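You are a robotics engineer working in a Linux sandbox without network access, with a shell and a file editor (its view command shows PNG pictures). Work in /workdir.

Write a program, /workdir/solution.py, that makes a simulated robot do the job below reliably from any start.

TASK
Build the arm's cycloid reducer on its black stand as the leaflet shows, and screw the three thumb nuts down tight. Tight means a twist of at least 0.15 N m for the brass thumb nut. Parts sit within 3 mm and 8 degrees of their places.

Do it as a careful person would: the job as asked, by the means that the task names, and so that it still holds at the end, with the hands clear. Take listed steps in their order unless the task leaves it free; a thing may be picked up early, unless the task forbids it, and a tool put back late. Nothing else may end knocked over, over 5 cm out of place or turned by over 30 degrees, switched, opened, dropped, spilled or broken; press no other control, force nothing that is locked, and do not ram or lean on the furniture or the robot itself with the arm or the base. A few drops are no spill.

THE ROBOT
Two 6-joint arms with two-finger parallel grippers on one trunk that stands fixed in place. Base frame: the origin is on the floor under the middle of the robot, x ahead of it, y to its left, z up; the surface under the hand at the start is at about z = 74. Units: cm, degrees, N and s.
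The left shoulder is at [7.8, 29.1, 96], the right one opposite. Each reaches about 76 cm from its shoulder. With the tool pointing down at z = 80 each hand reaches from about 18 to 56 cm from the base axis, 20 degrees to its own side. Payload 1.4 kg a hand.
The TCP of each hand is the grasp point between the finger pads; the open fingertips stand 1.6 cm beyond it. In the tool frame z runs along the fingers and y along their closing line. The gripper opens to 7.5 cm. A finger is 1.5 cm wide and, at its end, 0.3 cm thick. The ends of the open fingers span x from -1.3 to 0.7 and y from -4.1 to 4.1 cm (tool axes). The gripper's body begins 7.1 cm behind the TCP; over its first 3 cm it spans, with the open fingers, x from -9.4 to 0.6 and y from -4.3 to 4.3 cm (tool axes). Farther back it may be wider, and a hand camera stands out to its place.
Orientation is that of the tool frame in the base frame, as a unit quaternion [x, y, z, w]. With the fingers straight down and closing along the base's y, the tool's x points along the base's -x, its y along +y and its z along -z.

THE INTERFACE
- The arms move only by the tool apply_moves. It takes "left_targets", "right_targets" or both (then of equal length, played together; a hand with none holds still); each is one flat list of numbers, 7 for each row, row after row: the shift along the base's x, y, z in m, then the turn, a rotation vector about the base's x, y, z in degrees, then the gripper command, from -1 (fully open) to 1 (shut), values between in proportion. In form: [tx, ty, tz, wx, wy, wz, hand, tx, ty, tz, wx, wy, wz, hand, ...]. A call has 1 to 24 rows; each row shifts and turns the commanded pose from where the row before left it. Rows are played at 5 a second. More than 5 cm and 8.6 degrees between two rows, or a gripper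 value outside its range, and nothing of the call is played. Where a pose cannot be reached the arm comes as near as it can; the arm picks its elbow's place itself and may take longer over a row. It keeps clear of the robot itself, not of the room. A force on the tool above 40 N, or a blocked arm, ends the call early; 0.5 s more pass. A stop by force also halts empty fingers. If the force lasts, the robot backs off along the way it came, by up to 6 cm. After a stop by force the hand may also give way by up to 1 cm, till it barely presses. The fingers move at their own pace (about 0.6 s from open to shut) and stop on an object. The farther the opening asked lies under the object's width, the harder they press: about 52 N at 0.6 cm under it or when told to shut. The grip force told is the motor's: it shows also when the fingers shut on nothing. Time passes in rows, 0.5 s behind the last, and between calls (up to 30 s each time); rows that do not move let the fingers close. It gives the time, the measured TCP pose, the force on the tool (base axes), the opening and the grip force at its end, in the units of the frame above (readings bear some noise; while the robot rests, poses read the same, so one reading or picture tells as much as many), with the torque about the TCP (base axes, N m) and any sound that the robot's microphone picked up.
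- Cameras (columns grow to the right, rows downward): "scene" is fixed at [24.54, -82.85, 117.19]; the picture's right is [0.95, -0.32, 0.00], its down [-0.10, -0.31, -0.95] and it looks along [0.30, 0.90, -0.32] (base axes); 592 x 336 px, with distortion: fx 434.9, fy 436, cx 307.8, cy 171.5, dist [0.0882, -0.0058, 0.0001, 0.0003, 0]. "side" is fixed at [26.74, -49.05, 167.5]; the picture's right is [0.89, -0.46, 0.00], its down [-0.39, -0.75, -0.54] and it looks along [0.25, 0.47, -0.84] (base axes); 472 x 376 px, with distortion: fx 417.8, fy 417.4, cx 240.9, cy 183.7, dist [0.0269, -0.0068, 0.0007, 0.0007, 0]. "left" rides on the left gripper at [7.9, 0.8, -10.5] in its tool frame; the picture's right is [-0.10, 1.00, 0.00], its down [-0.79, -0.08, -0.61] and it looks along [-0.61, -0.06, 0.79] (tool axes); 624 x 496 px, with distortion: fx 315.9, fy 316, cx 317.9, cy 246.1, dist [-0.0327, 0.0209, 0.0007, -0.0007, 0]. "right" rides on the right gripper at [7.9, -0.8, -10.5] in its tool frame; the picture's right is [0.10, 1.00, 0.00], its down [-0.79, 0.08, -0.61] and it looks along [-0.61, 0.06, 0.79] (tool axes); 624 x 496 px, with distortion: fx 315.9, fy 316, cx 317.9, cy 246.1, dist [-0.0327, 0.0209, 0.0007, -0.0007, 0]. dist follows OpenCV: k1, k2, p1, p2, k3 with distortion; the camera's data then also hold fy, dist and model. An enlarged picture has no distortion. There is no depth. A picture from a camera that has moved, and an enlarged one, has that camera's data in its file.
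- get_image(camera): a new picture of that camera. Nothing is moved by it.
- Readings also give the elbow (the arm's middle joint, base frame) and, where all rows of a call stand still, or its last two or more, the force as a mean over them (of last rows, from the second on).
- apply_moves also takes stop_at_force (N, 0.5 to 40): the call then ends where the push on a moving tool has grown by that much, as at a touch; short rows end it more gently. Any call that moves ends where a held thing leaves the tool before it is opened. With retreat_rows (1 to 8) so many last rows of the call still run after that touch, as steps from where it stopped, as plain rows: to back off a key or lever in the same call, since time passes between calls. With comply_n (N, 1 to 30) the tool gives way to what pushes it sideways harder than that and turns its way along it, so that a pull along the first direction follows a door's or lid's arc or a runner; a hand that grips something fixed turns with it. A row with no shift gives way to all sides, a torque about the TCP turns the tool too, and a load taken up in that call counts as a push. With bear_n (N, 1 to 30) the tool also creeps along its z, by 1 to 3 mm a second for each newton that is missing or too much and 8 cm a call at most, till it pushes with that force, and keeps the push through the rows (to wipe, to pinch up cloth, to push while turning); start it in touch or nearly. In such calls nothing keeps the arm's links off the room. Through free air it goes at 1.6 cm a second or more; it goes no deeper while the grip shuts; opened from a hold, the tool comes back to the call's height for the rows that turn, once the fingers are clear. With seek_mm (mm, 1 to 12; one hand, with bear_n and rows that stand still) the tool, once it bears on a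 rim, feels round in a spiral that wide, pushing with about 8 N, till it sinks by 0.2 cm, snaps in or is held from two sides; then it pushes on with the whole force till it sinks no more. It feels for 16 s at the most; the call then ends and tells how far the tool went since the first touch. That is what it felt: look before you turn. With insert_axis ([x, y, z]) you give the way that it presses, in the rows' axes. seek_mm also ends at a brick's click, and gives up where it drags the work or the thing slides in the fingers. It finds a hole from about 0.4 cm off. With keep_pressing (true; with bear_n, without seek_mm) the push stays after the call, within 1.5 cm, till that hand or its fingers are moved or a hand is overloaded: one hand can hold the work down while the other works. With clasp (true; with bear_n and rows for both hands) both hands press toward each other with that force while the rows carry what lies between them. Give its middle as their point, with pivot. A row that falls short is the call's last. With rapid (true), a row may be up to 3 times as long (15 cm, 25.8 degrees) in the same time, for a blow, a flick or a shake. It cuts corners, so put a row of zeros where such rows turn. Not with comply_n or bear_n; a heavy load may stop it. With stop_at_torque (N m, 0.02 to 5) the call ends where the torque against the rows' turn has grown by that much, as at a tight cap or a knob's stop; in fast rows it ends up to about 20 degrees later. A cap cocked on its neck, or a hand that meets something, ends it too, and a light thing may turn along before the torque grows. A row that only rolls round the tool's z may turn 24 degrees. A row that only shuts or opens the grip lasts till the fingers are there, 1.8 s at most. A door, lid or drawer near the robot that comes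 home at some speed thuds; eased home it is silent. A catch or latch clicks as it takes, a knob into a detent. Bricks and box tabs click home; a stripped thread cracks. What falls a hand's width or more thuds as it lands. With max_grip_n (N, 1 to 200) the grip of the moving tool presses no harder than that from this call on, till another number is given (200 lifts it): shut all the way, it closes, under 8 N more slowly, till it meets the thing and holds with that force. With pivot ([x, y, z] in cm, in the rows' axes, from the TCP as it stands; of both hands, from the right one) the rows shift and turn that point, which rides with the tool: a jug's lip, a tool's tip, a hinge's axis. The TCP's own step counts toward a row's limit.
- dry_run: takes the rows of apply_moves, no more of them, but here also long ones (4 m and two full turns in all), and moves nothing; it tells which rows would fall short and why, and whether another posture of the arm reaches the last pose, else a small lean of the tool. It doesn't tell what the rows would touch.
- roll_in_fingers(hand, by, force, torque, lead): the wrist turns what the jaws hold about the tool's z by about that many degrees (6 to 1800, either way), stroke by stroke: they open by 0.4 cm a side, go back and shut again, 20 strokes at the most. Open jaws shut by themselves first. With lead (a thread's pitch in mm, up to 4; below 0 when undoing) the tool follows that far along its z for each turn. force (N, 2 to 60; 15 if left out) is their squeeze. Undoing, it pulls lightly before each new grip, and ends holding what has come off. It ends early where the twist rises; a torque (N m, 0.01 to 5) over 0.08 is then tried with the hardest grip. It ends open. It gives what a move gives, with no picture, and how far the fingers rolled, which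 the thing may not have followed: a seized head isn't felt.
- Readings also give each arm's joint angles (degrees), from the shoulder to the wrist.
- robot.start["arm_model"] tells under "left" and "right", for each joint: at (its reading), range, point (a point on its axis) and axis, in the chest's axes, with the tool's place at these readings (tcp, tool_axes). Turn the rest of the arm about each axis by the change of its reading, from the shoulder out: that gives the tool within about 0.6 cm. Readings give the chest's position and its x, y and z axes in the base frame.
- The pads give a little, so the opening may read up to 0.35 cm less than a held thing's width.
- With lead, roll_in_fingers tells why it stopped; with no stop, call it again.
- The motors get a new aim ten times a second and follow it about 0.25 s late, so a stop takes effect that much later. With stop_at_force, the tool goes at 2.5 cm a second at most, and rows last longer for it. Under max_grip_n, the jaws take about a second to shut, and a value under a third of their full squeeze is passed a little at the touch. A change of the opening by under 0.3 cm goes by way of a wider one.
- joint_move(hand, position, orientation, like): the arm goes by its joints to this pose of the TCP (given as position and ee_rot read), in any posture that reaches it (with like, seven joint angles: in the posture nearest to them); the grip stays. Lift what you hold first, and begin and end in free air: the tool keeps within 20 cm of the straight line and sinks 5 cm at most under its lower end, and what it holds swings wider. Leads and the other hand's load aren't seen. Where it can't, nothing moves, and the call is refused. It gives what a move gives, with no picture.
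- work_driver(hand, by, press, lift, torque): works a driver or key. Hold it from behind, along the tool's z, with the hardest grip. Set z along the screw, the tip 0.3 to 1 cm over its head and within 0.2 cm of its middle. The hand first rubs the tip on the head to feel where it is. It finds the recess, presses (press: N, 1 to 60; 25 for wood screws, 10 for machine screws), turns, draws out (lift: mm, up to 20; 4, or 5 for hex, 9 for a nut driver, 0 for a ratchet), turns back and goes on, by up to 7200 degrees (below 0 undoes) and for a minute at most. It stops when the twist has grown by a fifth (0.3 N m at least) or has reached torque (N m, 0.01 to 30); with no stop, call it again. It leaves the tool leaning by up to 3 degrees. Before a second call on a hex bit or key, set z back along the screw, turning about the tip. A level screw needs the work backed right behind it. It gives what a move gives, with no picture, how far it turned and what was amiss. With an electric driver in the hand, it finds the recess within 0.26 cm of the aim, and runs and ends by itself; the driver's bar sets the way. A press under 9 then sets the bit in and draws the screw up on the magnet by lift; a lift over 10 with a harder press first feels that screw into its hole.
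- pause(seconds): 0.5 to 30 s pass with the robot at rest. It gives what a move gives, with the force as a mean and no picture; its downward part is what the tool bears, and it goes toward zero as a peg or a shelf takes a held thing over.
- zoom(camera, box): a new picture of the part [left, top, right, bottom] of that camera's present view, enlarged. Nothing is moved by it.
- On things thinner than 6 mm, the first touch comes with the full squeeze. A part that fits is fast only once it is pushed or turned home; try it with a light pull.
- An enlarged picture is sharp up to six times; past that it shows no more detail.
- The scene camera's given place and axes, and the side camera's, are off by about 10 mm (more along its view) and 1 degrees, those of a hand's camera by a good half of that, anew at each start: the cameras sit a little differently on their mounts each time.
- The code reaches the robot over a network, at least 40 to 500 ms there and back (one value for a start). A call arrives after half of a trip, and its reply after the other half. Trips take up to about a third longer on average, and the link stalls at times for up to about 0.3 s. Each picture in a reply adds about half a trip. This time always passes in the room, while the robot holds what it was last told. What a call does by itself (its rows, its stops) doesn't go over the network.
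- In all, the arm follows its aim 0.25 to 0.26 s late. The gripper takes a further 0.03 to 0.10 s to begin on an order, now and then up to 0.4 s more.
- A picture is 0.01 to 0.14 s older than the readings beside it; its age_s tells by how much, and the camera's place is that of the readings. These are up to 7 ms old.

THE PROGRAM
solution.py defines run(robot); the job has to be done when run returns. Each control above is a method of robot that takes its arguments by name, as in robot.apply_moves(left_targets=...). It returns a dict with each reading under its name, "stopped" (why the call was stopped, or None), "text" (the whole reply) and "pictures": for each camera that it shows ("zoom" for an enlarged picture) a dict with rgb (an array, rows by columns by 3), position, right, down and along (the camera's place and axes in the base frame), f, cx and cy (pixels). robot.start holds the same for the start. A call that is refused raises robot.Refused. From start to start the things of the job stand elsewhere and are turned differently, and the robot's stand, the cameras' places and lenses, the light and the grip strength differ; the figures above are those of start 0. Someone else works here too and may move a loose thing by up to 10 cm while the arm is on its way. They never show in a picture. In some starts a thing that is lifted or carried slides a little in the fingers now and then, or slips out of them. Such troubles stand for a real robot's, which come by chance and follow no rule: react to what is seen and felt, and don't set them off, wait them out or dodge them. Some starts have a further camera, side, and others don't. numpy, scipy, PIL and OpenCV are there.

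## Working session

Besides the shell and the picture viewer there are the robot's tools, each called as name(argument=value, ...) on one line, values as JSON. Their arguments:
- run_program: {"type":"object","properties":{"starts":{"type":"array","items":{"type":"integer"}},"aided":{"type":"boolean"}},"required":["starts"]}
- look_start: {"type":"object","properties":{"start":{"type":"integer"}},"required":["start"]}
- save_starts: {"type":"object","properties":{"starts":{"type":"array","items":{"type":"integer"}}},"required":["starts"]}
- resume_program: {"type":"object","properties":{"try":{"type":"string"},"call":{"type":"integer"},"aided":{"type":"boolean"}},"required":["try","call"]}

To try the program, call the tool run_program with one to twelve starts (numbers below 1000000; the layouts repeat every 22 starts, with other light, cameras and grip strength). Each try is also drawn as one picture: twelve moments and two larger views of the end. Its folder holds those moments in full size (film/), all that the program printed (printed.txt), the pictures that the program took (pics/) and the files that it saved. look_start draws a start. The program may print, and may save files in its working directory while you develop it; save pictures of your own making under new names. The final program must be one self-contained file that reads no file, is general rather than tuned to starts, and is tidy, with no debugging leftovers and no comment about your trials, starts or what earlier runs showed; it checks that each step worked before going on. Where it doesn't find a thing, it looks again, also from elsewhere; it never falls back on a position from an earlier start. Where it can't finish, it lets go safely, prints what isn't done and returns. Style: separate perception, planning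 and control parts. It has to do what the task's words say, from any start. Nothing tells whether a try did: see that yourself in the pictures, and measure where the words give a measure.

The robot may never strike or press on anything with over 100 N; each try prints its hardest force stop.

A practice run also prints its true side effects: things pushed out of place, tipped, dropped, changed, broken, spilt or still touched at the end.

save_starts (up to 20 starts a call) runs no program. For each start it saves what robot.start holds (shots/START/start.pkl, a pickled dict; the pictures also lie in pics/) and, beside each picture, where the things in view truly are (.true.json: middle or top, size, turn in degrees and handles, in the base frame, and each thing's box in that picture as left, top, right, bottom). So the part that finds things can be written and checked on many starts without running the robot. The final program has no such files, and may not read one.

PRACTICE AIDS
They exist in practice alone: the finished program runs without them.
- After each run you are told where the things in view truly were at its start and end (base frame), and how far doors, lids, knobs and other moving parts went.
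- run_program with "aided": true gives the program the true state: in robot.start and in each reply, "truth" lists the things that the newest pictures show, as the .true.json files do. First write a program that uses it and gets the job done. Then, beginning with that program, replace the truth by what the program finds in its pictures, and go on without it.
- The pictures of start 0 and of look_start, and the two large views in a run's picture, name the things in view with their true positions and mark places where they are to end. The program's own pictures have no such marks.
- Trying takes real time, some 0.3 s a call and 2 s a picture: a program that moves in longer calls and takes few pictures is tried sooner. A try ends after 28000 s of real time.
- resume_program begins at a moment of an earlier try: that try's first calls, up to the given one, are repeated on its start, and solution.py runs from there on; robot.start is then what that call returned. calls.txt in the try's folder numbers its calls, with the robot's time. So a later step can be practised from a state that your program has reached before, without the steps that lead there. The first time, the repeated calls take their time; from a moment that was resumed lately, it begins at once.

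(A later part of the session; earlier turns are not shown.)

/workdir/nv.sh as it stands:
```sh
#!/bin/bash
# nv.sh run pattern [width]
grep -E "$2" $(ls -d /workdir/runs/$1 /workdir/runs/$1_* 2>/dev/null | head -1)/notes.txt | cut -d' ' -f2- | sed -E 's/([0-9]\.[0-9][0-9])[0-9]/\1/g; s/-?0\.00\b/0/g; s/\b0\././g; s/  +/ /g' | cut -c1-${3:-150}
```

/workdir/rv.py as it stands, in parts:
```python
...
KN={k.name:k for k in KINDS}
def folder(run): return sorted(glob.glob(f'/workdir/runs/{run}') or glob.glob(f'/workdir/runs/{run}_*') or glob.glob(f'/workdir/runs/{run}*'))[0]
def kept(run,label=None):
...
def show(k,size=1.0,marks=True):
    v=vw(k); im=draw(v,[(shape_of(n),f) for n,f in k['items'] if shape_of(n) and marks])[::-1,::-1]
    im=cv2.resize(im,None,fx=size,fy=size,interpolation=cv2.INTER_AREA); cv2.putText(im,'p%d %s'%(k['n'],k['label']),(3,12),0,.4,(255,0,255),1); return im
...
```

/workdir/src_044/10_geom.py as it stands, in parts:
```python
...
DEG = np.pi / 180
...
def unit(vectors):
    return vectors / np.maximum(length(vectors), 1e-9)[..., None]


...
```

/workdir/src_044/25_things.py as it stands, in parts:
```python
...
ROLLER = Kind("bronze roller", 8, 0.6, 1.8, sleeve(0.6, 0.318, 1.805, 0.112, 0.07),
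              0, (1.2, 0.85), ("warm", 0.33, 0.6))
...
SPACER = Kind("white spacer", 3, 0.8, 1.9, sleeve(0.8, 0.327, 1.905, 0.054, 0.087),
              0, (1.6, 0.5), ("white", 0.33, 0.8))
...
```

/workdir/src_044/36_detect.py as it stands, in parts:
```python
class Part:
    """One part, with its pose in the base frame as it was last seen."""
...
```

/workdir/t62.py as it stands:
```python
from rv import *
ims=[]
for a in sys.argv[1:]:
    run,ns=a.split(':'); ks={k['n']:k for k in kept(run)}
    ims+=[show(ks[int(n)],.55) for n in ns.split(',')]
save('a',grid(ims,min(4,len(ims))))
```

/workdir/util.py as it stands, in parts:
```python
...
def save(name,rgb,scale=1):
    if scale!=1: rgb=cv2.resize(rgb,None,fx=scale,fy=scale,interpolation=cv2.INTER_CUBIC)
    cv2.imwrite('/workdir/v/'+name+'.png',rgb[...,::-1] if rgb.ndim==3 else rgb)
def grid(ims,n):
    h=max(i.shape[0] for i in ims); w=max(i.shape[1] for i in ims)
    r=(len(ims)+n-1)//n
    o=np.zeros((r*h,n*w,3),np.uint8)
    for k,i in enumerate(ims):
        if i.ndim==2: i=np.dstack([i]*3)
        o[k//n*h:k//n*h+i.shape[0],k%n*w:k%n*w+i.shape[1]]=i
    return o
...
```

View /workdir/v/b.png

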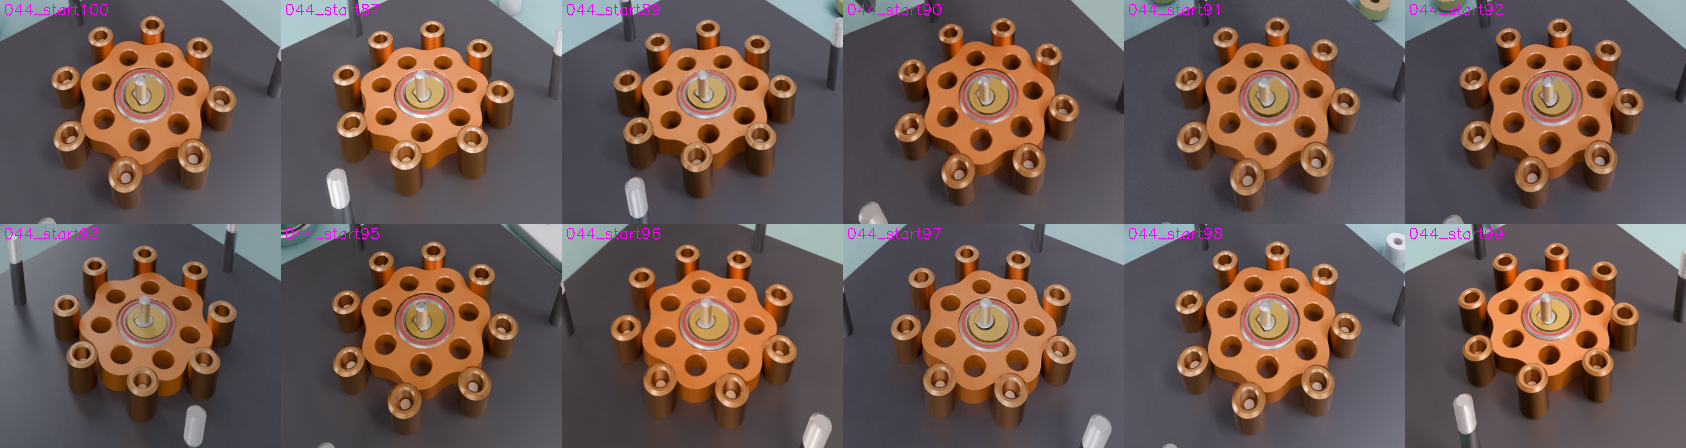

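View /workdir/v/a.png

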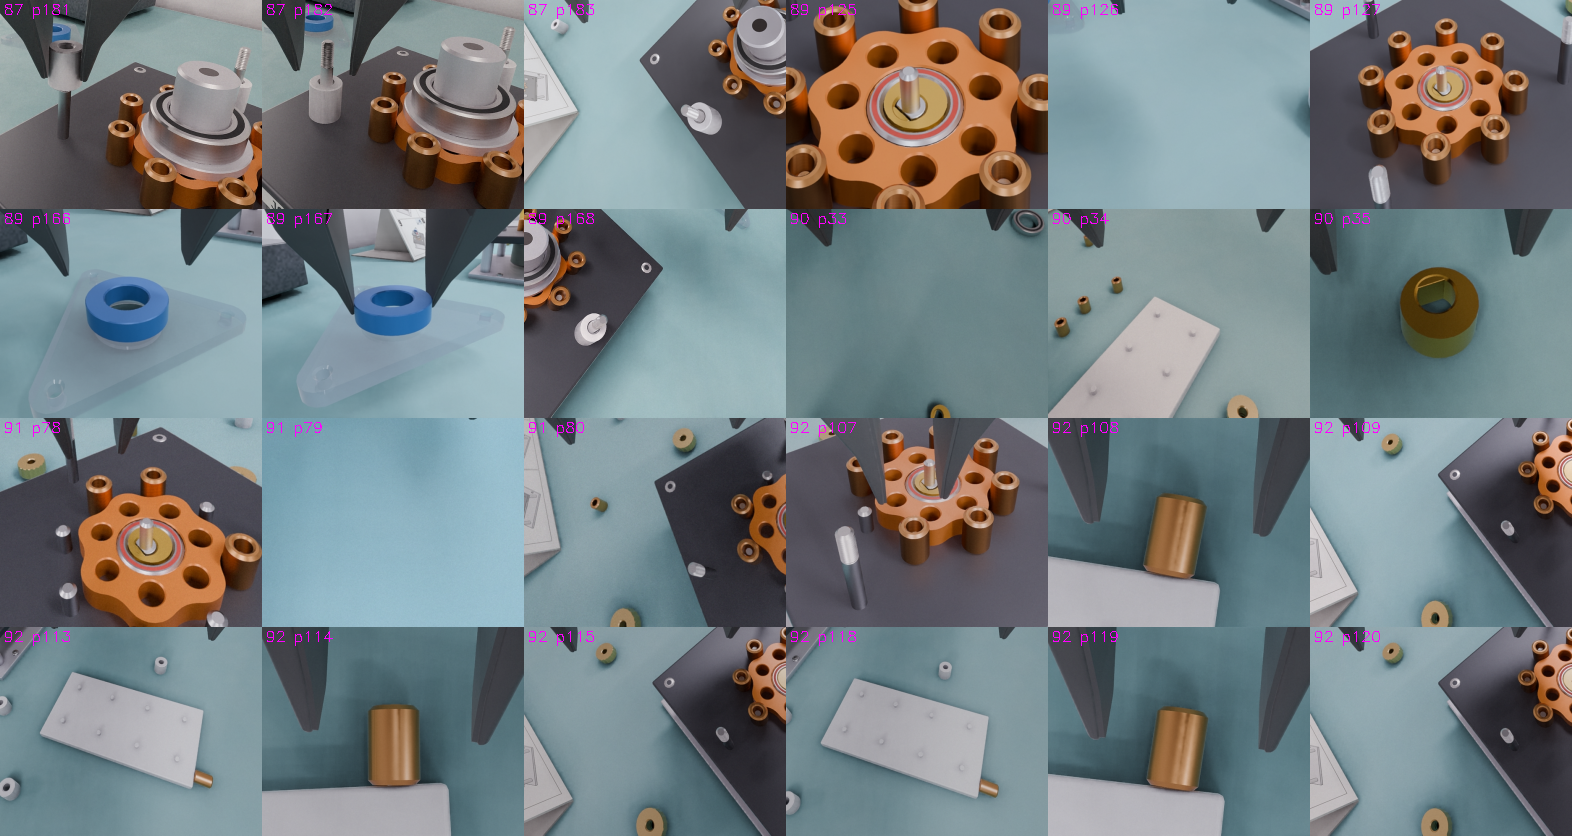

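```bash
cd /workdir; ./nv.sh 040_start70 'inspect bronze|SETB' 150 | tail -12; cat > t95.py <<'E'
from rv import *
data=[]
for run in sys.argv[1:]:
    notes={int(l.split()[1][1:]):l.split() for l in open(folder(run)+'/notes.txt') if l[0]=='c' and (' inspect ' in l or ' load ' in l)}
    for k in kept(run):
        if k['label'] in ('inspect','load') and k['file'] and k['n'] in notes:
            n,f=k['items'][0]
            if n in (ROLLER.name,SPACER.name) and Part(KN[n],f).lying:
                sup=float(notes[k['n']][6]); data.append((run,k,sup)); print(run,k['label'],k['n'],n[:3],sup,'view angle %.0f'%(np.arcsin(unit(k['cam'][:3,3]-f[:3,3])@f[:3,2])/DEG))
pickle.dump(data,open('lying.pkl','wb'))
save('a',grid([show(k,.55) for r,k,s in sorted(data,key=lambda d:d[2])[:10]],5))
E
python t95.py $(ls runs | grep -E '^(029|031|035|040)')
```

```text
p84 t438 inspect bronze roller .68 0 (65.54 -27.26 73.76) (.27 .26)
p91 t471 inspect bronze roller .67 0 (64.47 -16.33 73.81) (-.01 .12)
p99 t505 inspect bronze roller .69 0 (64.96 -2.54 73.92) (-.18 .12)
p101 t537 inspect bronze roller .76 0 (30.57 2.67 74.18) (0 .35)
p108 t581 inspect bronze roller .38 0 (36.73 -28.88 75.10) (-1.05 57.27)
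p108 t581 SETBACK the bronze roller is not where it was
p115 t661 inspect bronze roller .34 0 (36.67 -29.08 75.06) (-.25 57.27)
p115 t661 SETBACK the bronze roller is not where it was
p119 t729 inspect bronze roller .32 0 (36.82 -29.08 75.06) (-1.10 57.28)
p119 t729 SETBACK the bronze roller is not where it was
p123 t797 inspect bronze roller .58 0 (36.86 -29.19 73.97) (-.77 57.29)
p125 t835 inspect bronze roller .71 0 (33.98 -.49 74.17) (-.02 .31)
029_start30 inspect 133 bro 0.525 view angle -65
029_start30 load 134 bro 0.833 view angle -80
029_start36 inspect 156 bro 0.762 view angle -71
029_start36 load 157 bro 0.531 view angle -82
029_start36 inspect 165 bro 0.768 view angle -72
029_start36 load 166 bro 0.652 view angle -84
029_start42 inspect 38 bro 0.733 view angle -26
029_start42 inspect 45 bro 0.645 view angle -17
029_start42 inspect 129 bro 0.0 view angle -36
029_start42 inspect 132 bro 0.0 view angle -37
029_start42 inspect 135 bro 0.0 view angle -37
029_start42 inspect 138 bro 0.0 view angle -37
029_start42 inspect 141 bro 0.0 view angle -37
029_start42 inspect 144 bro 0.0 view angle -37
029_start42 inspect 147 bro 0.0 view angle -37
029_start42 inspect 150 bro 0.0 view angle -36
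029_start50 inspect 154 bro 0.44 view angle 8
029_start50 inspect 155 bro 0.727 view angle 72
029_start50 load 156 bro 0.662 view angle 84
029_start50 inspect 165 bro 0.161 view angle 4
029_start59 inspect 121 bro 0.703 view angle 68
029_start59 load 122 bro 0.698 view angle 82
029_start65 inspect 96 bro 0.717 view angle -47
029_start65 inspect 171 bro 0.742 view angle -68
029_start65 load 172 bro 0.491 view angle -81
029_start65 inspect 174 bro 0.639 view angle -26
029_start65 inspect 181 bro 0.769 view angle -62
029_start65 load 182 bro 0.309 view angle -70
029_start65 inspect 183 bro 0.787 view angle -56
029_start65 inspect 184 bro 0.672 view angle -64
029_start65 load 185 bro 0.76 view angle -78
029_start65 inspect 198 bro 0.746 view angle 72
029_start65 inspect 207 bro 0.765 view angle 72
029_start65 load 208 bro 0.629 view angle 85
031_start26 inspect 120 bro 0.28 view angle 6
031_start26 inspect 132 bro 0.24 view angle 11
031_start26 inspect 136 bro 0.502 view angle 6
031_start26 load 137 bro 0.536 view angle 7
031_start38 inspect 115 bro 0.72 view angle -69
031_start38 load 116 bro 0.444 view angle -84
031_start47 inspect 108 bro 0.438 view angle 7
031_start47 inspect 109 bro 0.452 view angle 7
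031_start47 inspect 110 bro 0.434 view angle 7
031_start47 inspect 111 bro 0.452 view angle 7
031_start47 inspect 112 bro 0.443 view angle 8
031_start47 inspect 113 bro 0.452 view angle 7
031_start47 inspect 114 bro 0.428 view angle 7
031_start47 inspect 115 bro 0.46 view angle 7
031_start57 inspect 118 bro 0.715 view angle 75
031_start57 load 119 bro 0.638 view angle 84
031_start80 inspect 139 bro 0.683 view angle -73
031_start80 load 140 bro 0.659 view angle -86
031_start86 inspect 38 bro 0.746 view angle -26
031_start86 inspect 116 bro 0.736 view angle -65
031_start86 load 117 bro 0.785 view angle -80
031_start94 inspect 127 bro 0.708 view angle 73
031_start94 load 128 bro 0.613 view angle 86
035_start102 inspect 143 bro 0.783 view angle -72
035_start102 load 144 bro 0.776 view angle -87
035_start116 inspect 111 bro 0.67 view angle 74
035_start116 load 112 bro 0.741 view angle 87
035_start138 inspect 121 bro 0.694 view angle 72
035_start138 load 122 bro 0.721 view angle 87
035_start48 inspect 114 bro 0.507 view angle 6
035_start48 load 115 bro 0.559 view angle 7
035_start52 inspect 157 bro 0.512 view angle -64
035_start52 load 158 bro 0.854 view angle -78
035_start56 inspect 122 bro 0.192 view angle -45
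035_start60 inspect 112 bro 0.651 view angle -69
035_start60 load 113 bro 0.712 view angle -82
040_start70 inspect 108 bro 0.387 view angle 4
040_start70 inspect 115 bro 0.341 view angle 4
040_start70 inspect 119 bro 0.327 view angle 4
040_start70 inspect 123 bro 0.58 view angle 10
040_start70 load 124 bro 0.698 view angle 13
040_start74 inspect 120 bro 0.48 view angle 9
040_start74 inspect 121 bro 0.499 view angle -64
040_start74 load 122 bro 0.764 view angle -79
040_start79 inspect 109 bro 0.776 view angle 76
040_start79 load 110 bro 0.811 view angle 88
040_start81 inspect 104 bro 0.66 view angle 72
040_start81 load 105 bro 0.739 view angle 84
040_start82 inspect 114 bro 0.671 view angle -69
040_start82 load 115 bro 0.348 view angle -79
040_start82 inspect 116 bro 0.638 view angle -74
040_start82 load 117 bro 0.676 view angle -85
```

View /workdir/v/a.png

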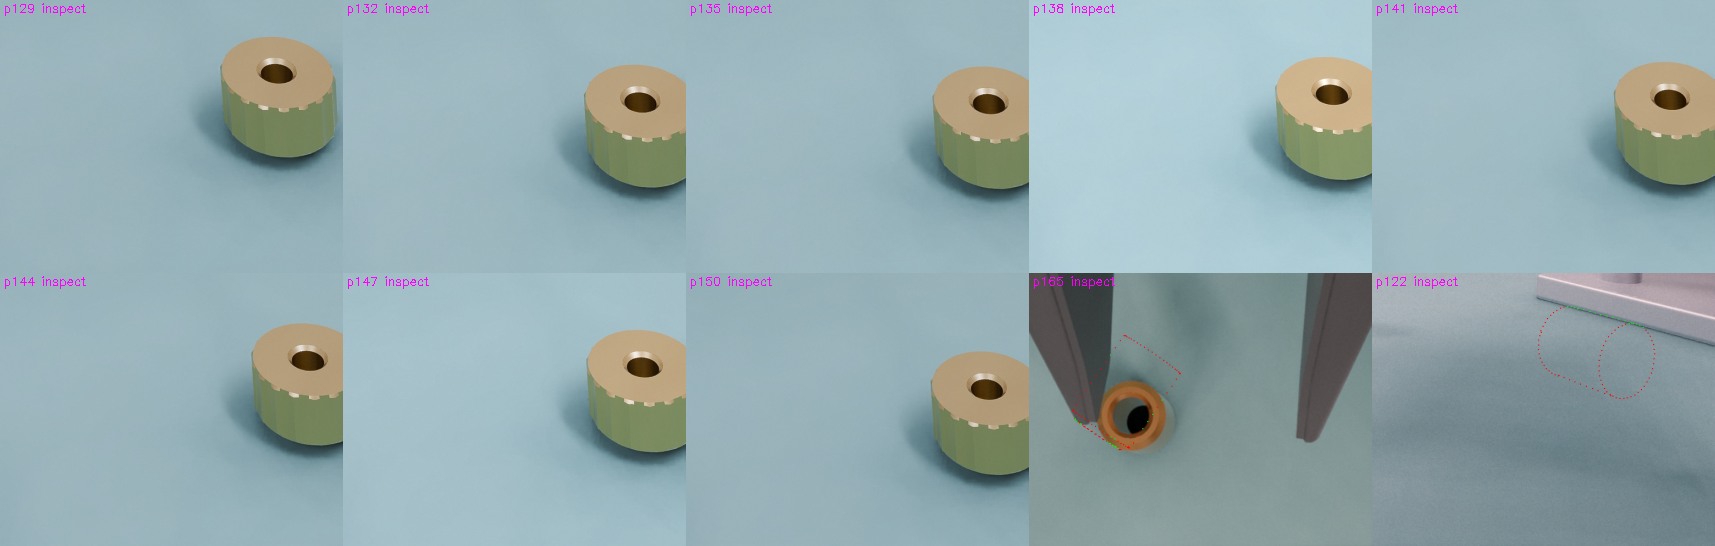

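```bash
cd /workdir; python t62.py 040_start70:108,115,119,123 031_start26:120,132,136 031_start47:108 035_start48:114 040_start74:120 029_start50:154;  ./nv.sh 040_start70 'roller \(3[5-9]... -2[89]|plan bronze|pick bronze' 250 | tail -14
```

```text
p84 t438 pick bronze roller right moved (.10 .15 0) 0 joints (3.1 67.21 -38.90 28.56 .69 -2.47) -39.53 
p90 t465 plan bronze roller [[right 1.59 False] [right 5.36 False] [left 12.17 False]] [[left .01] [right .97]]
p91 t471 pick bronze roller right moved (-.25 .01 0) 0 joints (13.89 65.18 -33.26 20.93 -.44 -.57) -31.77 
p98 t496 plan bronze roller [[right 3.94 True] [right 3.96 True] [right 4.08 True]] [[left 0] [right .21]]
p99 t505 pick bronze roller right moved (-.15 -.04 0) 0 joints (26.33 69.07 -34.73 6.56 -3.29 2.05) -33.74 
p100 t522 plan bronze roller [[left 0 False] [right .32 False] [None 70 False]] [[left 0] [right .21]]
p101 t537 pick bronze roller left moved (.05 -.37 0) 0 joints (-47.23 32.90 23.79 18.32 -.63 1.08) 22.81 
p107 t557 plan bronze roller [[right 5.59 True] [right 5.61 True] [right 5.77 True]] [[left 0] [right .62]]
p114 t635 plan bronze roller [[right 6.97 True] [right 6.98 True] [right 6.98 True]] [[left 0] [right .62]]
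p118 t702 plan bronze roller [[right 8.36 True] [right 8.36 True] [right 8.37 True]] [[left 0] [right .62]]
p122 t770 plan bronze roller [[right 9.48 True] [right 9.48 True] [right 9.49 True]] [[left 0] [right .62]]
p123 t797 pick bronze roller right moved (-.11 .39 0) .37 joints (-19.56 37.63 28.79 28.18 22.04 71.39) 29.30 
p124 t821 plan bronze roller [[left 0 False] [right .83 False] [None 70 False]] [[left 0] [right .62]]
p125 t835 pick bronze roller left moved (0 -.53 0) 0 joints (-46.50 40.41 10.12 24.47 .36 -2.75) 8.76 
```

View /workdir/v/a.png

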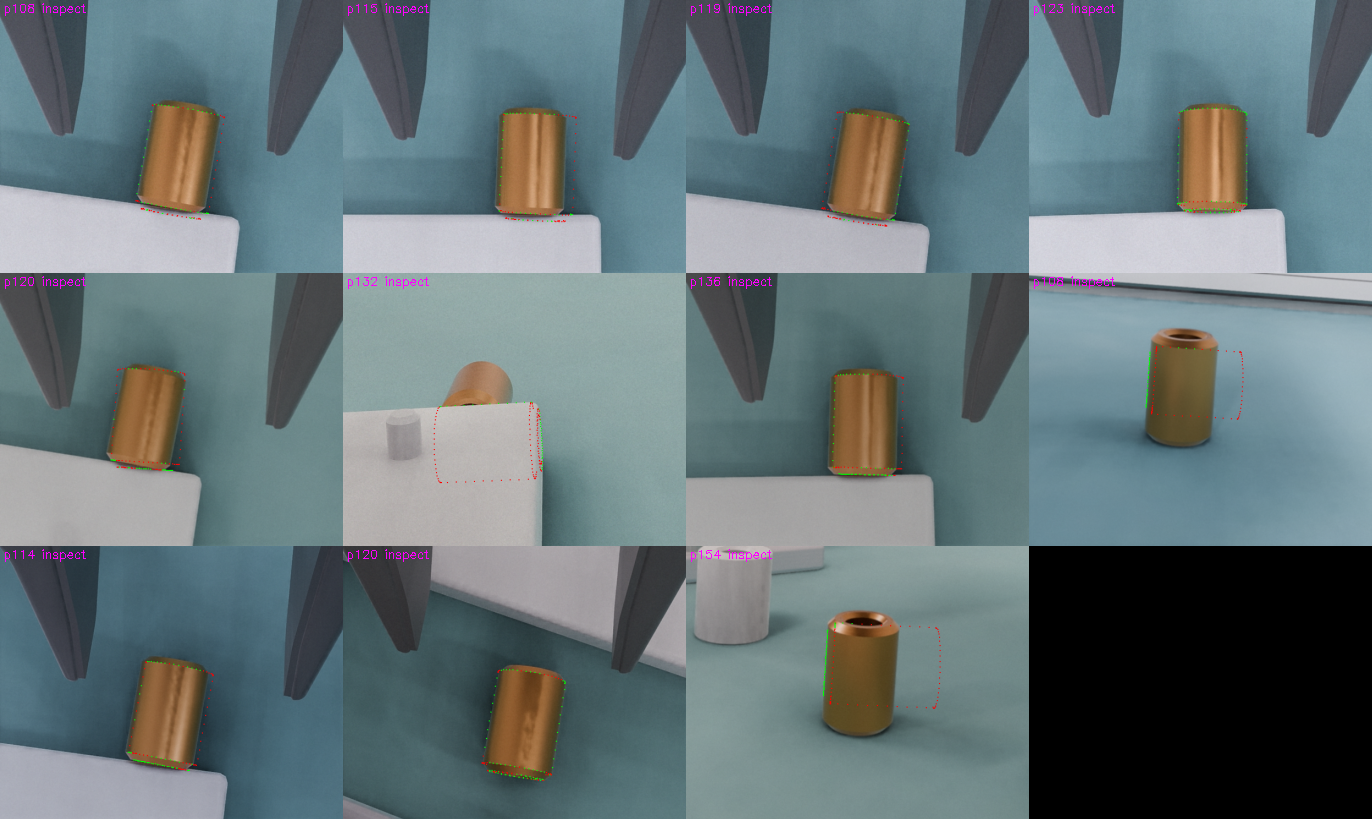

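```bash
cd /workdir && cmp solution.py final_044.py && echo same; python chk.py; wc -l solution.py; grep -n "def fit_leaning" -A75 solution.py
```

```text
same
unused def __lt__
2570 lines; long: 0
2569 solution.py
984:def fit_leaning(view, kind, centre, slack, others, leans):
985-    """Fits a part whose axis leans, to whichever side, by about one of these angles in degrees."""
986-    wide = kind in LEANS
987-    spins = np.arange(5) * 2 * np.pi / 5 / kind.fold if kind is DISC else [0]
988-    frames = [upright(centre, yaw) @ pose(turn(EY * angle)) @ upright(-EZ * kind.height / 2, spin)
989-              for angle in DEG * np.array(leans) for spin in spins
990-              for yaw in DEG * (np.arange(0, 360, 12 / np.sin(angle)) if wide else np.arange(0, 180, 7.5))]
991-    scale = view.focus / length(centre - view.eye)
992-    shrink = int(np.clip(round(scale / 35) + wide, 1, 3))
993-    depths = slack * (np.linspace(-0.7, 0.7, 3) if wide else np.linspace(-1.1, 1.1, 5))
994-    guesses = [guess for frame in frames for guess in at_depths(view, frame, depths)]
995-    spread = leeway(slack, (6 * DEG, 6 * DEG if wide else DEG), 5 * DEG * (kind is DISC))
996-    fit = locate(view, kind.core, guesses, slack * scale, spread, others, shrink, keep=6 if wide else 3)
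997-    if wide:  # among so many poses, one that is mostly hidden fits anything
998-        fit.support *= min(view.sees(carry(fit.frame, kind.core.points), others).mean() + 0.15, 1)
999-    return fit
1000-
1001-
1002-def top_shown(view, part, others):
1003-    """Whether enough of a part's top is in view to trust its fit; a wide part that fits well may be partly hidden."""
1004-    rim = part.kind.face[1] * toward(np.arange(8) * np.pi / 4) + EZ * part.kind.height
1005-    hidden = 1 - view.sees(carry(part.frame, rim), others).mean()
1006-    return not hidden or (part.kind in LEANS and hidden < 0.4 and part.support > 0.52 + 0.25 * hidden)
1007-
1008-
1009-def distinct(parts):
1010-    """Of parts that would take the same room, keeps the best supported."""
1011-    kept = []
1012-    for part in sorted(parts, key=lambda part: -part.support - 0.08 * min(part.kind.radius, 2.6)):
1013-        if all(length((part.centre - other.centre)[:2]) > 0.8 * (part.kind.width + other.kind.width) / 2
1014-               for other in kept):
1015-            kept.append(part)
1016-    return kept
1017-
1018-
1019-class Scene:
1020-    """All that is known of the table: the stand, the parts on and around it, and the ground between them."""
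1021-
1022-    def __init__(self):
1023-        self.stand = None
1024-        self.disc_yaw = DISC_YAW
1025-        self.fitted, self.loose, self.doubtful = [], [], []
1026-        self.strewn = False  # whether a part may have been left or lost on the stand
1027-        self.shunned = []  # orientations of the hand in which the present step has failed
1028-        self.chart = Chart((-20, -100), (110, 100), 0.4)
1029-        self.seen, self.searched, self.bare, self.covered = np.zeros((4,) + self.chart.places.shape[:2], bool)
1030-        self.barred = np.zeros_like(self.seen)  # where the arm has failed to look
1031-        self.map_ground()
1032-
1033-    def assembly(self, *without):
1034-        """The stand's shape with the parts that are on it; their poses are in the stand's frame."""
1035-        shape = stand_shape()
1036-        for part in self.fitted:
1037-            if part not in without:
1038-                shape.add(part.kind.shape, part.frame, edges=part.kind not in GEAR)
1039-        return shape
1040-
1041-    def turn_disc(self, yaw):
1042-        """Notes how the disc is turned on the stand."""
1043-        self.disc_yaw = yaw
1044-        for part in self.fitted:
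1045-            if part.kind is DISC:
1046-                part.frame = upright(ECCENTRIC, yaw)
1047-
1048-    def seat(self, part):
1049-        self.fitted.append(part)
1050-        self.strewn = False
1051-        self.turn_disc(self.disc_yaw)
1052-
1053-    def spare(self, kind):
1054-        return [part for part in self.loose if part.kind is kind]
1055-
1056-    def missing(self, kind):
1057-        return kind.count - sum(part.kind is kind for part in self.fitted + self.loose)
1058-
1059-    def forget(self, place, radius):
```

```bash
cd /workdir && grep -nE "open\(|pickle|imwrite|\.save\(|truth|start ?[0-9]|trial|earlier run|TODO|debug" solution.py; sed -n 1,120p solution.py
```

```text
"""Assembles the cycloid reducer on its stand and tightens the three thumb nuts.

The file has five parts: geometry, models of the things, perception, planning and control;
the job itself comes last. Lengths are in cm, angles in radians, poses are 4 x 4 matrices.
"""
import copy
import itertools

import cv2
import numpy as np
from scipy.optimize import least_squares
from scipy.spatial import ConvexHull
from scipy.spatial.transform import Rotation

cv2.setNumThreads(1)


class Setback(Exception):
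    """A step did not work; another attempt may."""


# ======================================================================================
# Geometry
# ======================================================================================

DEG = np.pi / 180
EX, EY, EZ = np.eye(3)
HANDS = ("left", "right")


def turn(vector):
    """Rotation matrix of a rotation vector."""
    return cv2.Rodrigues(np.asarray(vector, float))[0]


def turn_vector(matrix):
    return Rotation.from_matrix(matrix[:3, :3]).as_rotvec()


def pose(rotation=None, place=(0, 0, 0)):
    result = np.eye(4)
    if rotation is not None:
        result[:3, :3] = rotation
    result[:3, 3] = place
    return result


def upright(place, yaw=0.0):
    return pose(turn(EZ * yaw), place)


def inverse(frame):
    return pose(frame[:3, :3].T, -frame[:3, :3].T @ frame[:3, 3])


def carry(frame, points):
    """Points given in a frame, expressed in that frame's parent."""
    return np.asarray(points, float) @ frame[:3, :3].T + frame[:3, 3]


def shifted(frame, shift):
    return pose(frame[:3, :3], frame[:3, 3] + shift)


def nudged(frame, step):
    """The frame after a shift (step[:3]) and a turn (step[3:]) in its own axes."""
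    return frame @ pose(turn(step[3:]), step[:3])


def difference(frame, other):
    """The step that nudges the frame onto the other."""
    relative = inverse(frame) @ other
    return np.r_[relative[:3, 3], turn_vector(relative)]


def between(first, last, share):
    return nudged(first, difference(first, last) * share)


def length(vectors):
    return np.linalg.norm(vectors, axis=-1)


def unit(vectors):
    return vectors / np.maximum(length(vectors), 1e-9)[..., None]


def heading(vector):
    return np.arctan2(vector[1], vector[0])


def toward(angle):
    return np.stack([np.cos(angle), np.sin(angle), np.zeros_like(angle)], -1)


def wrap(angle, period=2 * np.pi):
    return (angle + period / 2) % period - period / 2


def lean(frame):
    """Angle between the frame's z axis and its parent's."""
    return np.arccos(np.clip(frame[2, 2], -1, 1))


def lowest(costs):
    """The index of the lowest entry of an array."""
    return np.unravel_index(costs.argmin(), costs.shape)


def hand_axes(yaw, tilt, roll=0.0):
    """Tool orientation with the fingers tilted from straight down toward the heading yaw."""
    return turn(EZ * yaw) @ turn(-EY * tilt) @ np.diag([-1.0, 1.0, -1.0]) @ turn(EZ * roll)


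class Kinematics:
    """One arm. Its joints are: base turn, shoulder, elbow, wrist pitch, wrist yaw and roll."""

    AXES = np.array([EZ, EY, EY, EY, EZ, EX])
    LINKS = np.array([[2, 0, 0], [0, 0, 26.4], [24.5, 0, 6], [7.4, 0, 0], [0, 0, 0], [16.63, 0, -4.4]])
    TOOL = np.array([[0.0, 0, 1], [0, 1, 0], [-1, 0, 0]])
```

```bash
cd /workdir && grep -n "fit_leaning" solution.py; grep -n "^def locate" -A40 solution.py; grep -n "^def at_depths" -A12 solution.py; grep -n "def inspect" -A50 solution.py; ls -t t*.py | head -5
```

```text
961:                    fit = fit_leaning(view, kind, centre, 0.5, others, [90])
976:            fit = fit_leaning(view, kind, centre, 1.5, self.others, LEANS[kind])
984:def fit_leaning(view, kind, centre, slack, others, leans):
2057:            fit = fit_leaning(view, kind, part.centre, 1.2, others, [lean(part.frame) / DEG])
2061:            other = (fit_leaning(view, kind, part.centre, 1.5, others, LEANS[kind]) if kind in LEANS
634:def locate(view, shape, frames, radius, spread, others=(), shrink=2, keep=2):
635-    """The best fit near any of the given poses; radius is how far off they may be, in pixels."""
636-    fits = [refine(view, shape, frame, spread, others, reaches=(3 * shrink, 3))
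637-            for _, frame in search(view, shape, frames, radius, others, shrink, keep)]
638-    return max(fits, key=lambda fit: fit.support, default=Fit(frames[0]))
639-
640-
641-def best_turns(view, marks, frame, period, others, keep):
642-    """Copies of a pose turned about its axis so that the marks fall on edges, the best first."""
643-    step, scores = 2 * DEG, []
644-    frames = [frame @ upright((0, 0, 0), yaw) for yaw in np.arange(-period / 2, period / 2, step)]
645-    width = max(1.0, 0.5 * step * length(marks.points[:, :2]).max() * view.focus / length(frame[:3, 3] - view.eye))
646-    for turned in frames:
647-        outline = Outline(view, marks, turned, others)
648-        offsets, strengths = outline.crossings(view, np.ceil(2 * width)) if len(outline.points) else np.zeros((2, 1, 1))
649-        scores.append((strengths * np.exp(-0.5 * (offsets / width) ** 2)).max(1).sum() / (len(offsets) + 3))
650-    scores = np.array(scores)
651-    peaks = (scores >= np.roll(scores, 1)) & (scores >= np.roll(scores, -1))
652-    return [frames[index] for index in np.argsort(-scores * peaks)[:keep]]
653-
654-
655-class ArmModel:
656-    """Where an arm's fingers and camera truly are at given motor angles.
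657-
658-    errors: an offset for each joint, its give under load, and a last small step of the tool.
659-    """
660-
661-    SPREAD = np.r_[[3 * DEG] * 6, DEG * np.array([0, 0.1, 0.15, 0.8, 0.8, 0.8]), [0.15] * 3, [0.6 * DEG] * 3]
662-    STRAIGHTEST = -57 * DEG  # past this angle of the elbow the arm is unsteady
663-
664-    def __init__(self, hand):
665-        self.kinematics = Kinematics(hand)
666-        self.mount = self.kinematics.mount
667-        self.errors = np.zeros(len(self.SPREAD))
668-
669-    def tool(self, joints):
670-        bent = joints + self.errors[:6] + self.errors[6:12] * self.kinematics.load(joints)
671-        return nudged(self.kinematics.forward(bent), self.errors[12:])
672-
673-    def camera(self, joints):
674-        return self.tool(joints) @ self.mount
628:def at_depths(view, frame, offsets):
629-    """Copies of a pose moved along the line of sight."""
630-    sight = unit(frame[:3, 3] - view.eye)
631-    return [shifted(frame, sight * offset) for offset in offsets]
632-
633-
634-def locate(view, shape, frames, radius, spread, others=(), shrink=2, keep=2):
635-    """The best fit near any of the given poses; radius is how far off they may be, in pixels."""
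636-    fits = [refine(view, shape, frame, spread, others, reaches=(3 * shrink, 3))
637-            for _, frame in search(view, shape, frames, radius, others, shrink, keep)]
638-    return max(fits, key=lambda fit: fit.support, default=Fit(frames[0]))
639-
640-
2052:    def inspect(self, arm, part):
2053-        """Measures a loose part from close by; forgets it if it is not there."""
2054-        kind, others = part.kind, [arm.fingers] + self.scene.around(part)
2055-        view = arm.look(part.centre, min(kind.size / 2 + 1.3, 6.5))
2056-        if part.lying:
2057-            fit = fit_leaning(view, kind, part.centre, 1.2, others, [lean(part.frame) / DEG])
2058-        else:
2059-            fit = fit_part(view, kind, part.frame, 1.3, others, (5 if part.aslant else 1) * DEG, depth=1.5)
2060-        if fit.support < 0.55 and (kind in LEANS or part.lying):
2061-            other = (fit_leaning(view, kind, part.centre, 1.5, others, LEANS[kind]) if kind in LEANS
2062-                     else fit_part(view, kind, upright(part.foot), 1.3, others, depth=1.5))
2063-            fit = other if other.support > max(fit.support, 0.43) + 0.12 else fit
2064-        if fit.support < (0.35 if kind is COVER else 0.42):
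2065-            self.scene.lose(part, 14)
2066-            raise Setback("the " + kind.name + " is not where it was")
2067-        part.frame, part.support = fit.frame, 1.0
2068-        if not self.scene.over_stand(part):
2069-            level = TABLE + TRAY_HEIGHT * (part.foot[2] > TABLE + TRAY_HEIGHT / 2)
2070-            part.frame = shifted(part.frame, EZ * (level - part.foot[2]))
2071-        return Part(kind, fit.frame)
2072-
2073:    def inspect_load(self, arm):
2074-        """Measures how the held part sits in the fingers."""
2075-        kind = arm.load.kind
2076-        view = arm.look(carry(arm.tool, arm.load.centre), min(kind.size / 2 + 0.5, 7))
2077-        fit = fit_held(view, Part(kind, arm.held), arm.fingers)
2078-        if fit.support < 0.35:
2079-            raise Setback("the " + kind.name + " does not sit well in the fingers")
2080-        bloom = 0 if kind is FLANGE else BLOOM
2081-        arm.load.frame = inverse(arm.tool) @ shifted(fit.frame, bloom * (fit.frame[:3, 3] - view.eye))
2082-
2083-    def sight_seat(self, arm, seat):
2084-        """Measures the held part and the stand in one picture; gives the stand's pose."""
2085-        kind, assembly, stand = seat.kind, self.scene.assembly(), self.scene.stand
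2086-        points = [carry(arm.tool, arm.load.centre), *carry(stand, [seat.frame[:3, 3], EZ])]
2087-        view = arm.look(points, np.clip(kind.radius + 1, 3, 6))
2088-        stand = sight_stand(view, assembly, stand, [arm.fingers, (kind.shape, arm.held)])
2089-        fit = locate(view, kind.shape, [arm.held], 12, leeway(0.2, DEG, DEG * bool(kind.fold)),
2090-                     [arm.fingers, (assembly, stand.frame)], keep=1)
2091-        slid = length(np.cross((fit.frame - arm.held)[:3, 3], unit(arm.held[:3, 3] - view.eye)))
2092-        if slid > 0.04 or fit.support < 0.3:
2093-            self.inspect_load(arm)
2094-        if stand.support < 0.3:
2095-            raise Setback("the stand is not seen well")
2096-        if not kind.fold:
2097-            arm.load.frame = arm.load.frame @ upright((0, 0, 0), -heading((inverse(stand.frame) @ arm.held)[:, 0]))
2098-        return stand.frame
2099-
2100-    def sight_fitted(self, arm, part, low, high):
2101-        """Looks for a part at its place, between two heights; gives its height or None, and the stand's pose."""
2102-        scene, kind, assembly = self.scene, part.kind, self.scene.assembly(part)
2103-        view = arm.look(carry(scene.stand, [part.top, part.foot, EZ]), np.clip(kind.radius + 1, 3, 6))
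2104-        stand = sight_stand(view, assembly, scene.stand, [arm.fingers, (kind.shape, scene.stand @ part.frame)]).frame
2105-        others = [arm.fingers, (assembly, stand)]
2106-        guesses = [stand @ shifted(part.frame, EZ * (height - part.foot[2])) for height in np.arange(low, high, 0.15)]
2107-        fit = locate(view, kind.core, guesses, 10, leeway(0.15, DEG, 5 * DEG * (kind is DISC)), others, keep=3)
2108-        eye, foot = carry(inverse(stand), [view.eye, fit.frame[:3, 3]])
2109-        sight = foot - eye
2110-        foot += sight * (BLOOM if kind in GEAR else (part.foot - foot)[:2] @ sight[:2] / (sight[:2] @ sight[:2]))
2111-        if fit.support < 0.42 or length((foot - part.foot)[:2]) > 0.4:
2112-            return None, stand
2113-        if kind in (ROLLER, FLANGE):
2114-            self.measure_disc(view, stand, [arm.fingers, (kind.core, fit.frame)])
2115-        elif kind is DISC and foot[2] < low + 0.6:
2116-            self.measure_disc(view, stand, [arm.fingers])
2117-        return foot[2], stand
2118-
2119-    def measure_disc(self, view, stand, others):
2120-        """Notes how the disc is turned."""
2121-        rest = self.scene.assembly(*(part for part in self.scene.fitted if part.kind is DISC))
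2122-        fit = fit_part(view, DISC, stand @ upright(ECCENTRIC, self.scene.disc_yaw), 0.3, others + [(rest, stand)], 0, 0)
2123-        if fit.support > 0.4:
t95.py
t94.py
t93.py
t92.py
t91.py
```

```bash
cd /workdir && for f in $(ls -t t*.py | head -3); do echo "== $f"; cat $f; done
```

```text
== t95.py
from rv import *
data=[]
for run in sys.argv[1:]:
    notes={int(l.split()[1][1:]):l.split() for l in open(folder(run)+'/notes.txt') if l[0]=='c' and (' inspect ' in l or ' load ' in l)}
    for k in kept(run):
        if k['label'] in ('inspect','load') and k['file'] and k['n'] in notes:
            n,f=k['items'][0]
            if n in (ROLLER.name,SPACER.name) and Part(KN[n],f).lying:
                sup=float(notes[k['n']][6]); data.append((run,k,sup)); print(run,k['label'],k['n'],n[:3],sup,'view angle %.0f'%(np.arcsin(unit(k['cam'][:3,3]-f[:3,3])@f[:3,2])/DEG))
pickle.dump(data,open('lying.pkl','wb'))
save('a',grid([show(k,.55) for r,k,s in sorted(data,key=lambda d:d[2])[:10]],5))
== t94.py
"""pictures of a final-file run round its setbacks (joint_move pairs)"""
from rv import *
def pictures(run):
    d=folder(run); fs=sorted(glob.glob(d+'/pics/*zoom.png'),key=lambda f:int(os.path.basename(f).split('_')[0]))
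    calls=[l.split() for l in open(d+'/calls.txt')]; n=0; marks=[]
    for a,b in zip(calls,calls[1:]):
        n+=a[3]=='zoom'
        if a[3]==b[3]=='joint_move': marks.append((int(a[0]),float(a[1]),n))
    return fs,marks[1:-1]
if __name__=='__main__':
    ims=[]
    for a in sys.argv[1:]:
        run,*rng=a.split(':'); fs,marks=pictures(run); print(run,marks)
        ns=range(int(rng[0]),int(rng[1])+1) if rng else [n for m in marks for n in (m[2]-1,m[2],m[2]+1)]
        for n in ns:
            im=cv2.resize(cv2.imread(fs[n-1])[::-1,::-1,::-1],None,fx=.42,fy=.42,interpolation=cv2.INTER_AREA); cv2.putText(im,'%s p%d'%(run[9:],n),(3,14),0,.5,(255,0,255),1); ims.append(im)
    save('a',grid(ims,6))
== t93.py
from rv import *
import json
ims=[];gear=[]
for run in sys.argv[1:]:
    d=folder(run); f=sorted(glob.glob(d+'/film/*.png'))[-1]; im=cv2.imread(f)[...,::-1]
    hsv=cv2.cvtColor(im,cv2.COLOR_RGB2HSV); blue=((hsv[...,0]>100)&(hsv[...,0]<112)&(hsv[...,1]>130)).astype(np.float32)
    brass=((hsv[...,0]>12)&(hsv[...,0]<30)&(hsv[...,1]>70)).astype(np.float32); teal=((hsv[...,0]>85)&(hsv[...,0]<100)).astype(np.float32)
    s=cv2.blur(blue,(15,15))*cv2.blur(brass,(61,61))*cv2.blur(teal,(121,121))**2; y,x=np.unravel_index(s.argmax(),s.shape)
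    c=cv2.getRectSubPix(np.ascontiguousarray(im),(140,110),(float(x),float(y+15))); c=cv2.resize(c,None,fx=3,fy=3,interpolation=cv2.INTER_CUBIC); cv2.putText(c,run,(3,14),0,.5,(255,0,255),1); ims.append(c)
    fs=sorted(glob.glob(d+'/pics/*zoom.json'),key=lambda f:int(os.path.basename(f).split('_')[0])); js=[json.load(open(f)) for f in fs]
    ix=[i for i in range(60,len(js)-1) if np.allclose(js[i]['position'],js[i+1]['position'],atol=.05) and js[i+1]['f']>1.5*js[i]['f'] and js[i+1]['f']>1800]
    if ix:
        g=cv2.resize(cv2.imread(fs[ix[-1]][:-4]+'png')[::-1,::-1,::-1],None,fx=.45,fy=.45,interpolation=cv2.INTER_AREA); cv2.putText(g,run,(3,14),0,.5,(255,0,255),1); gear.append(g)
save('a',grid(ims,4)); save('b',grid(gear,6))
```

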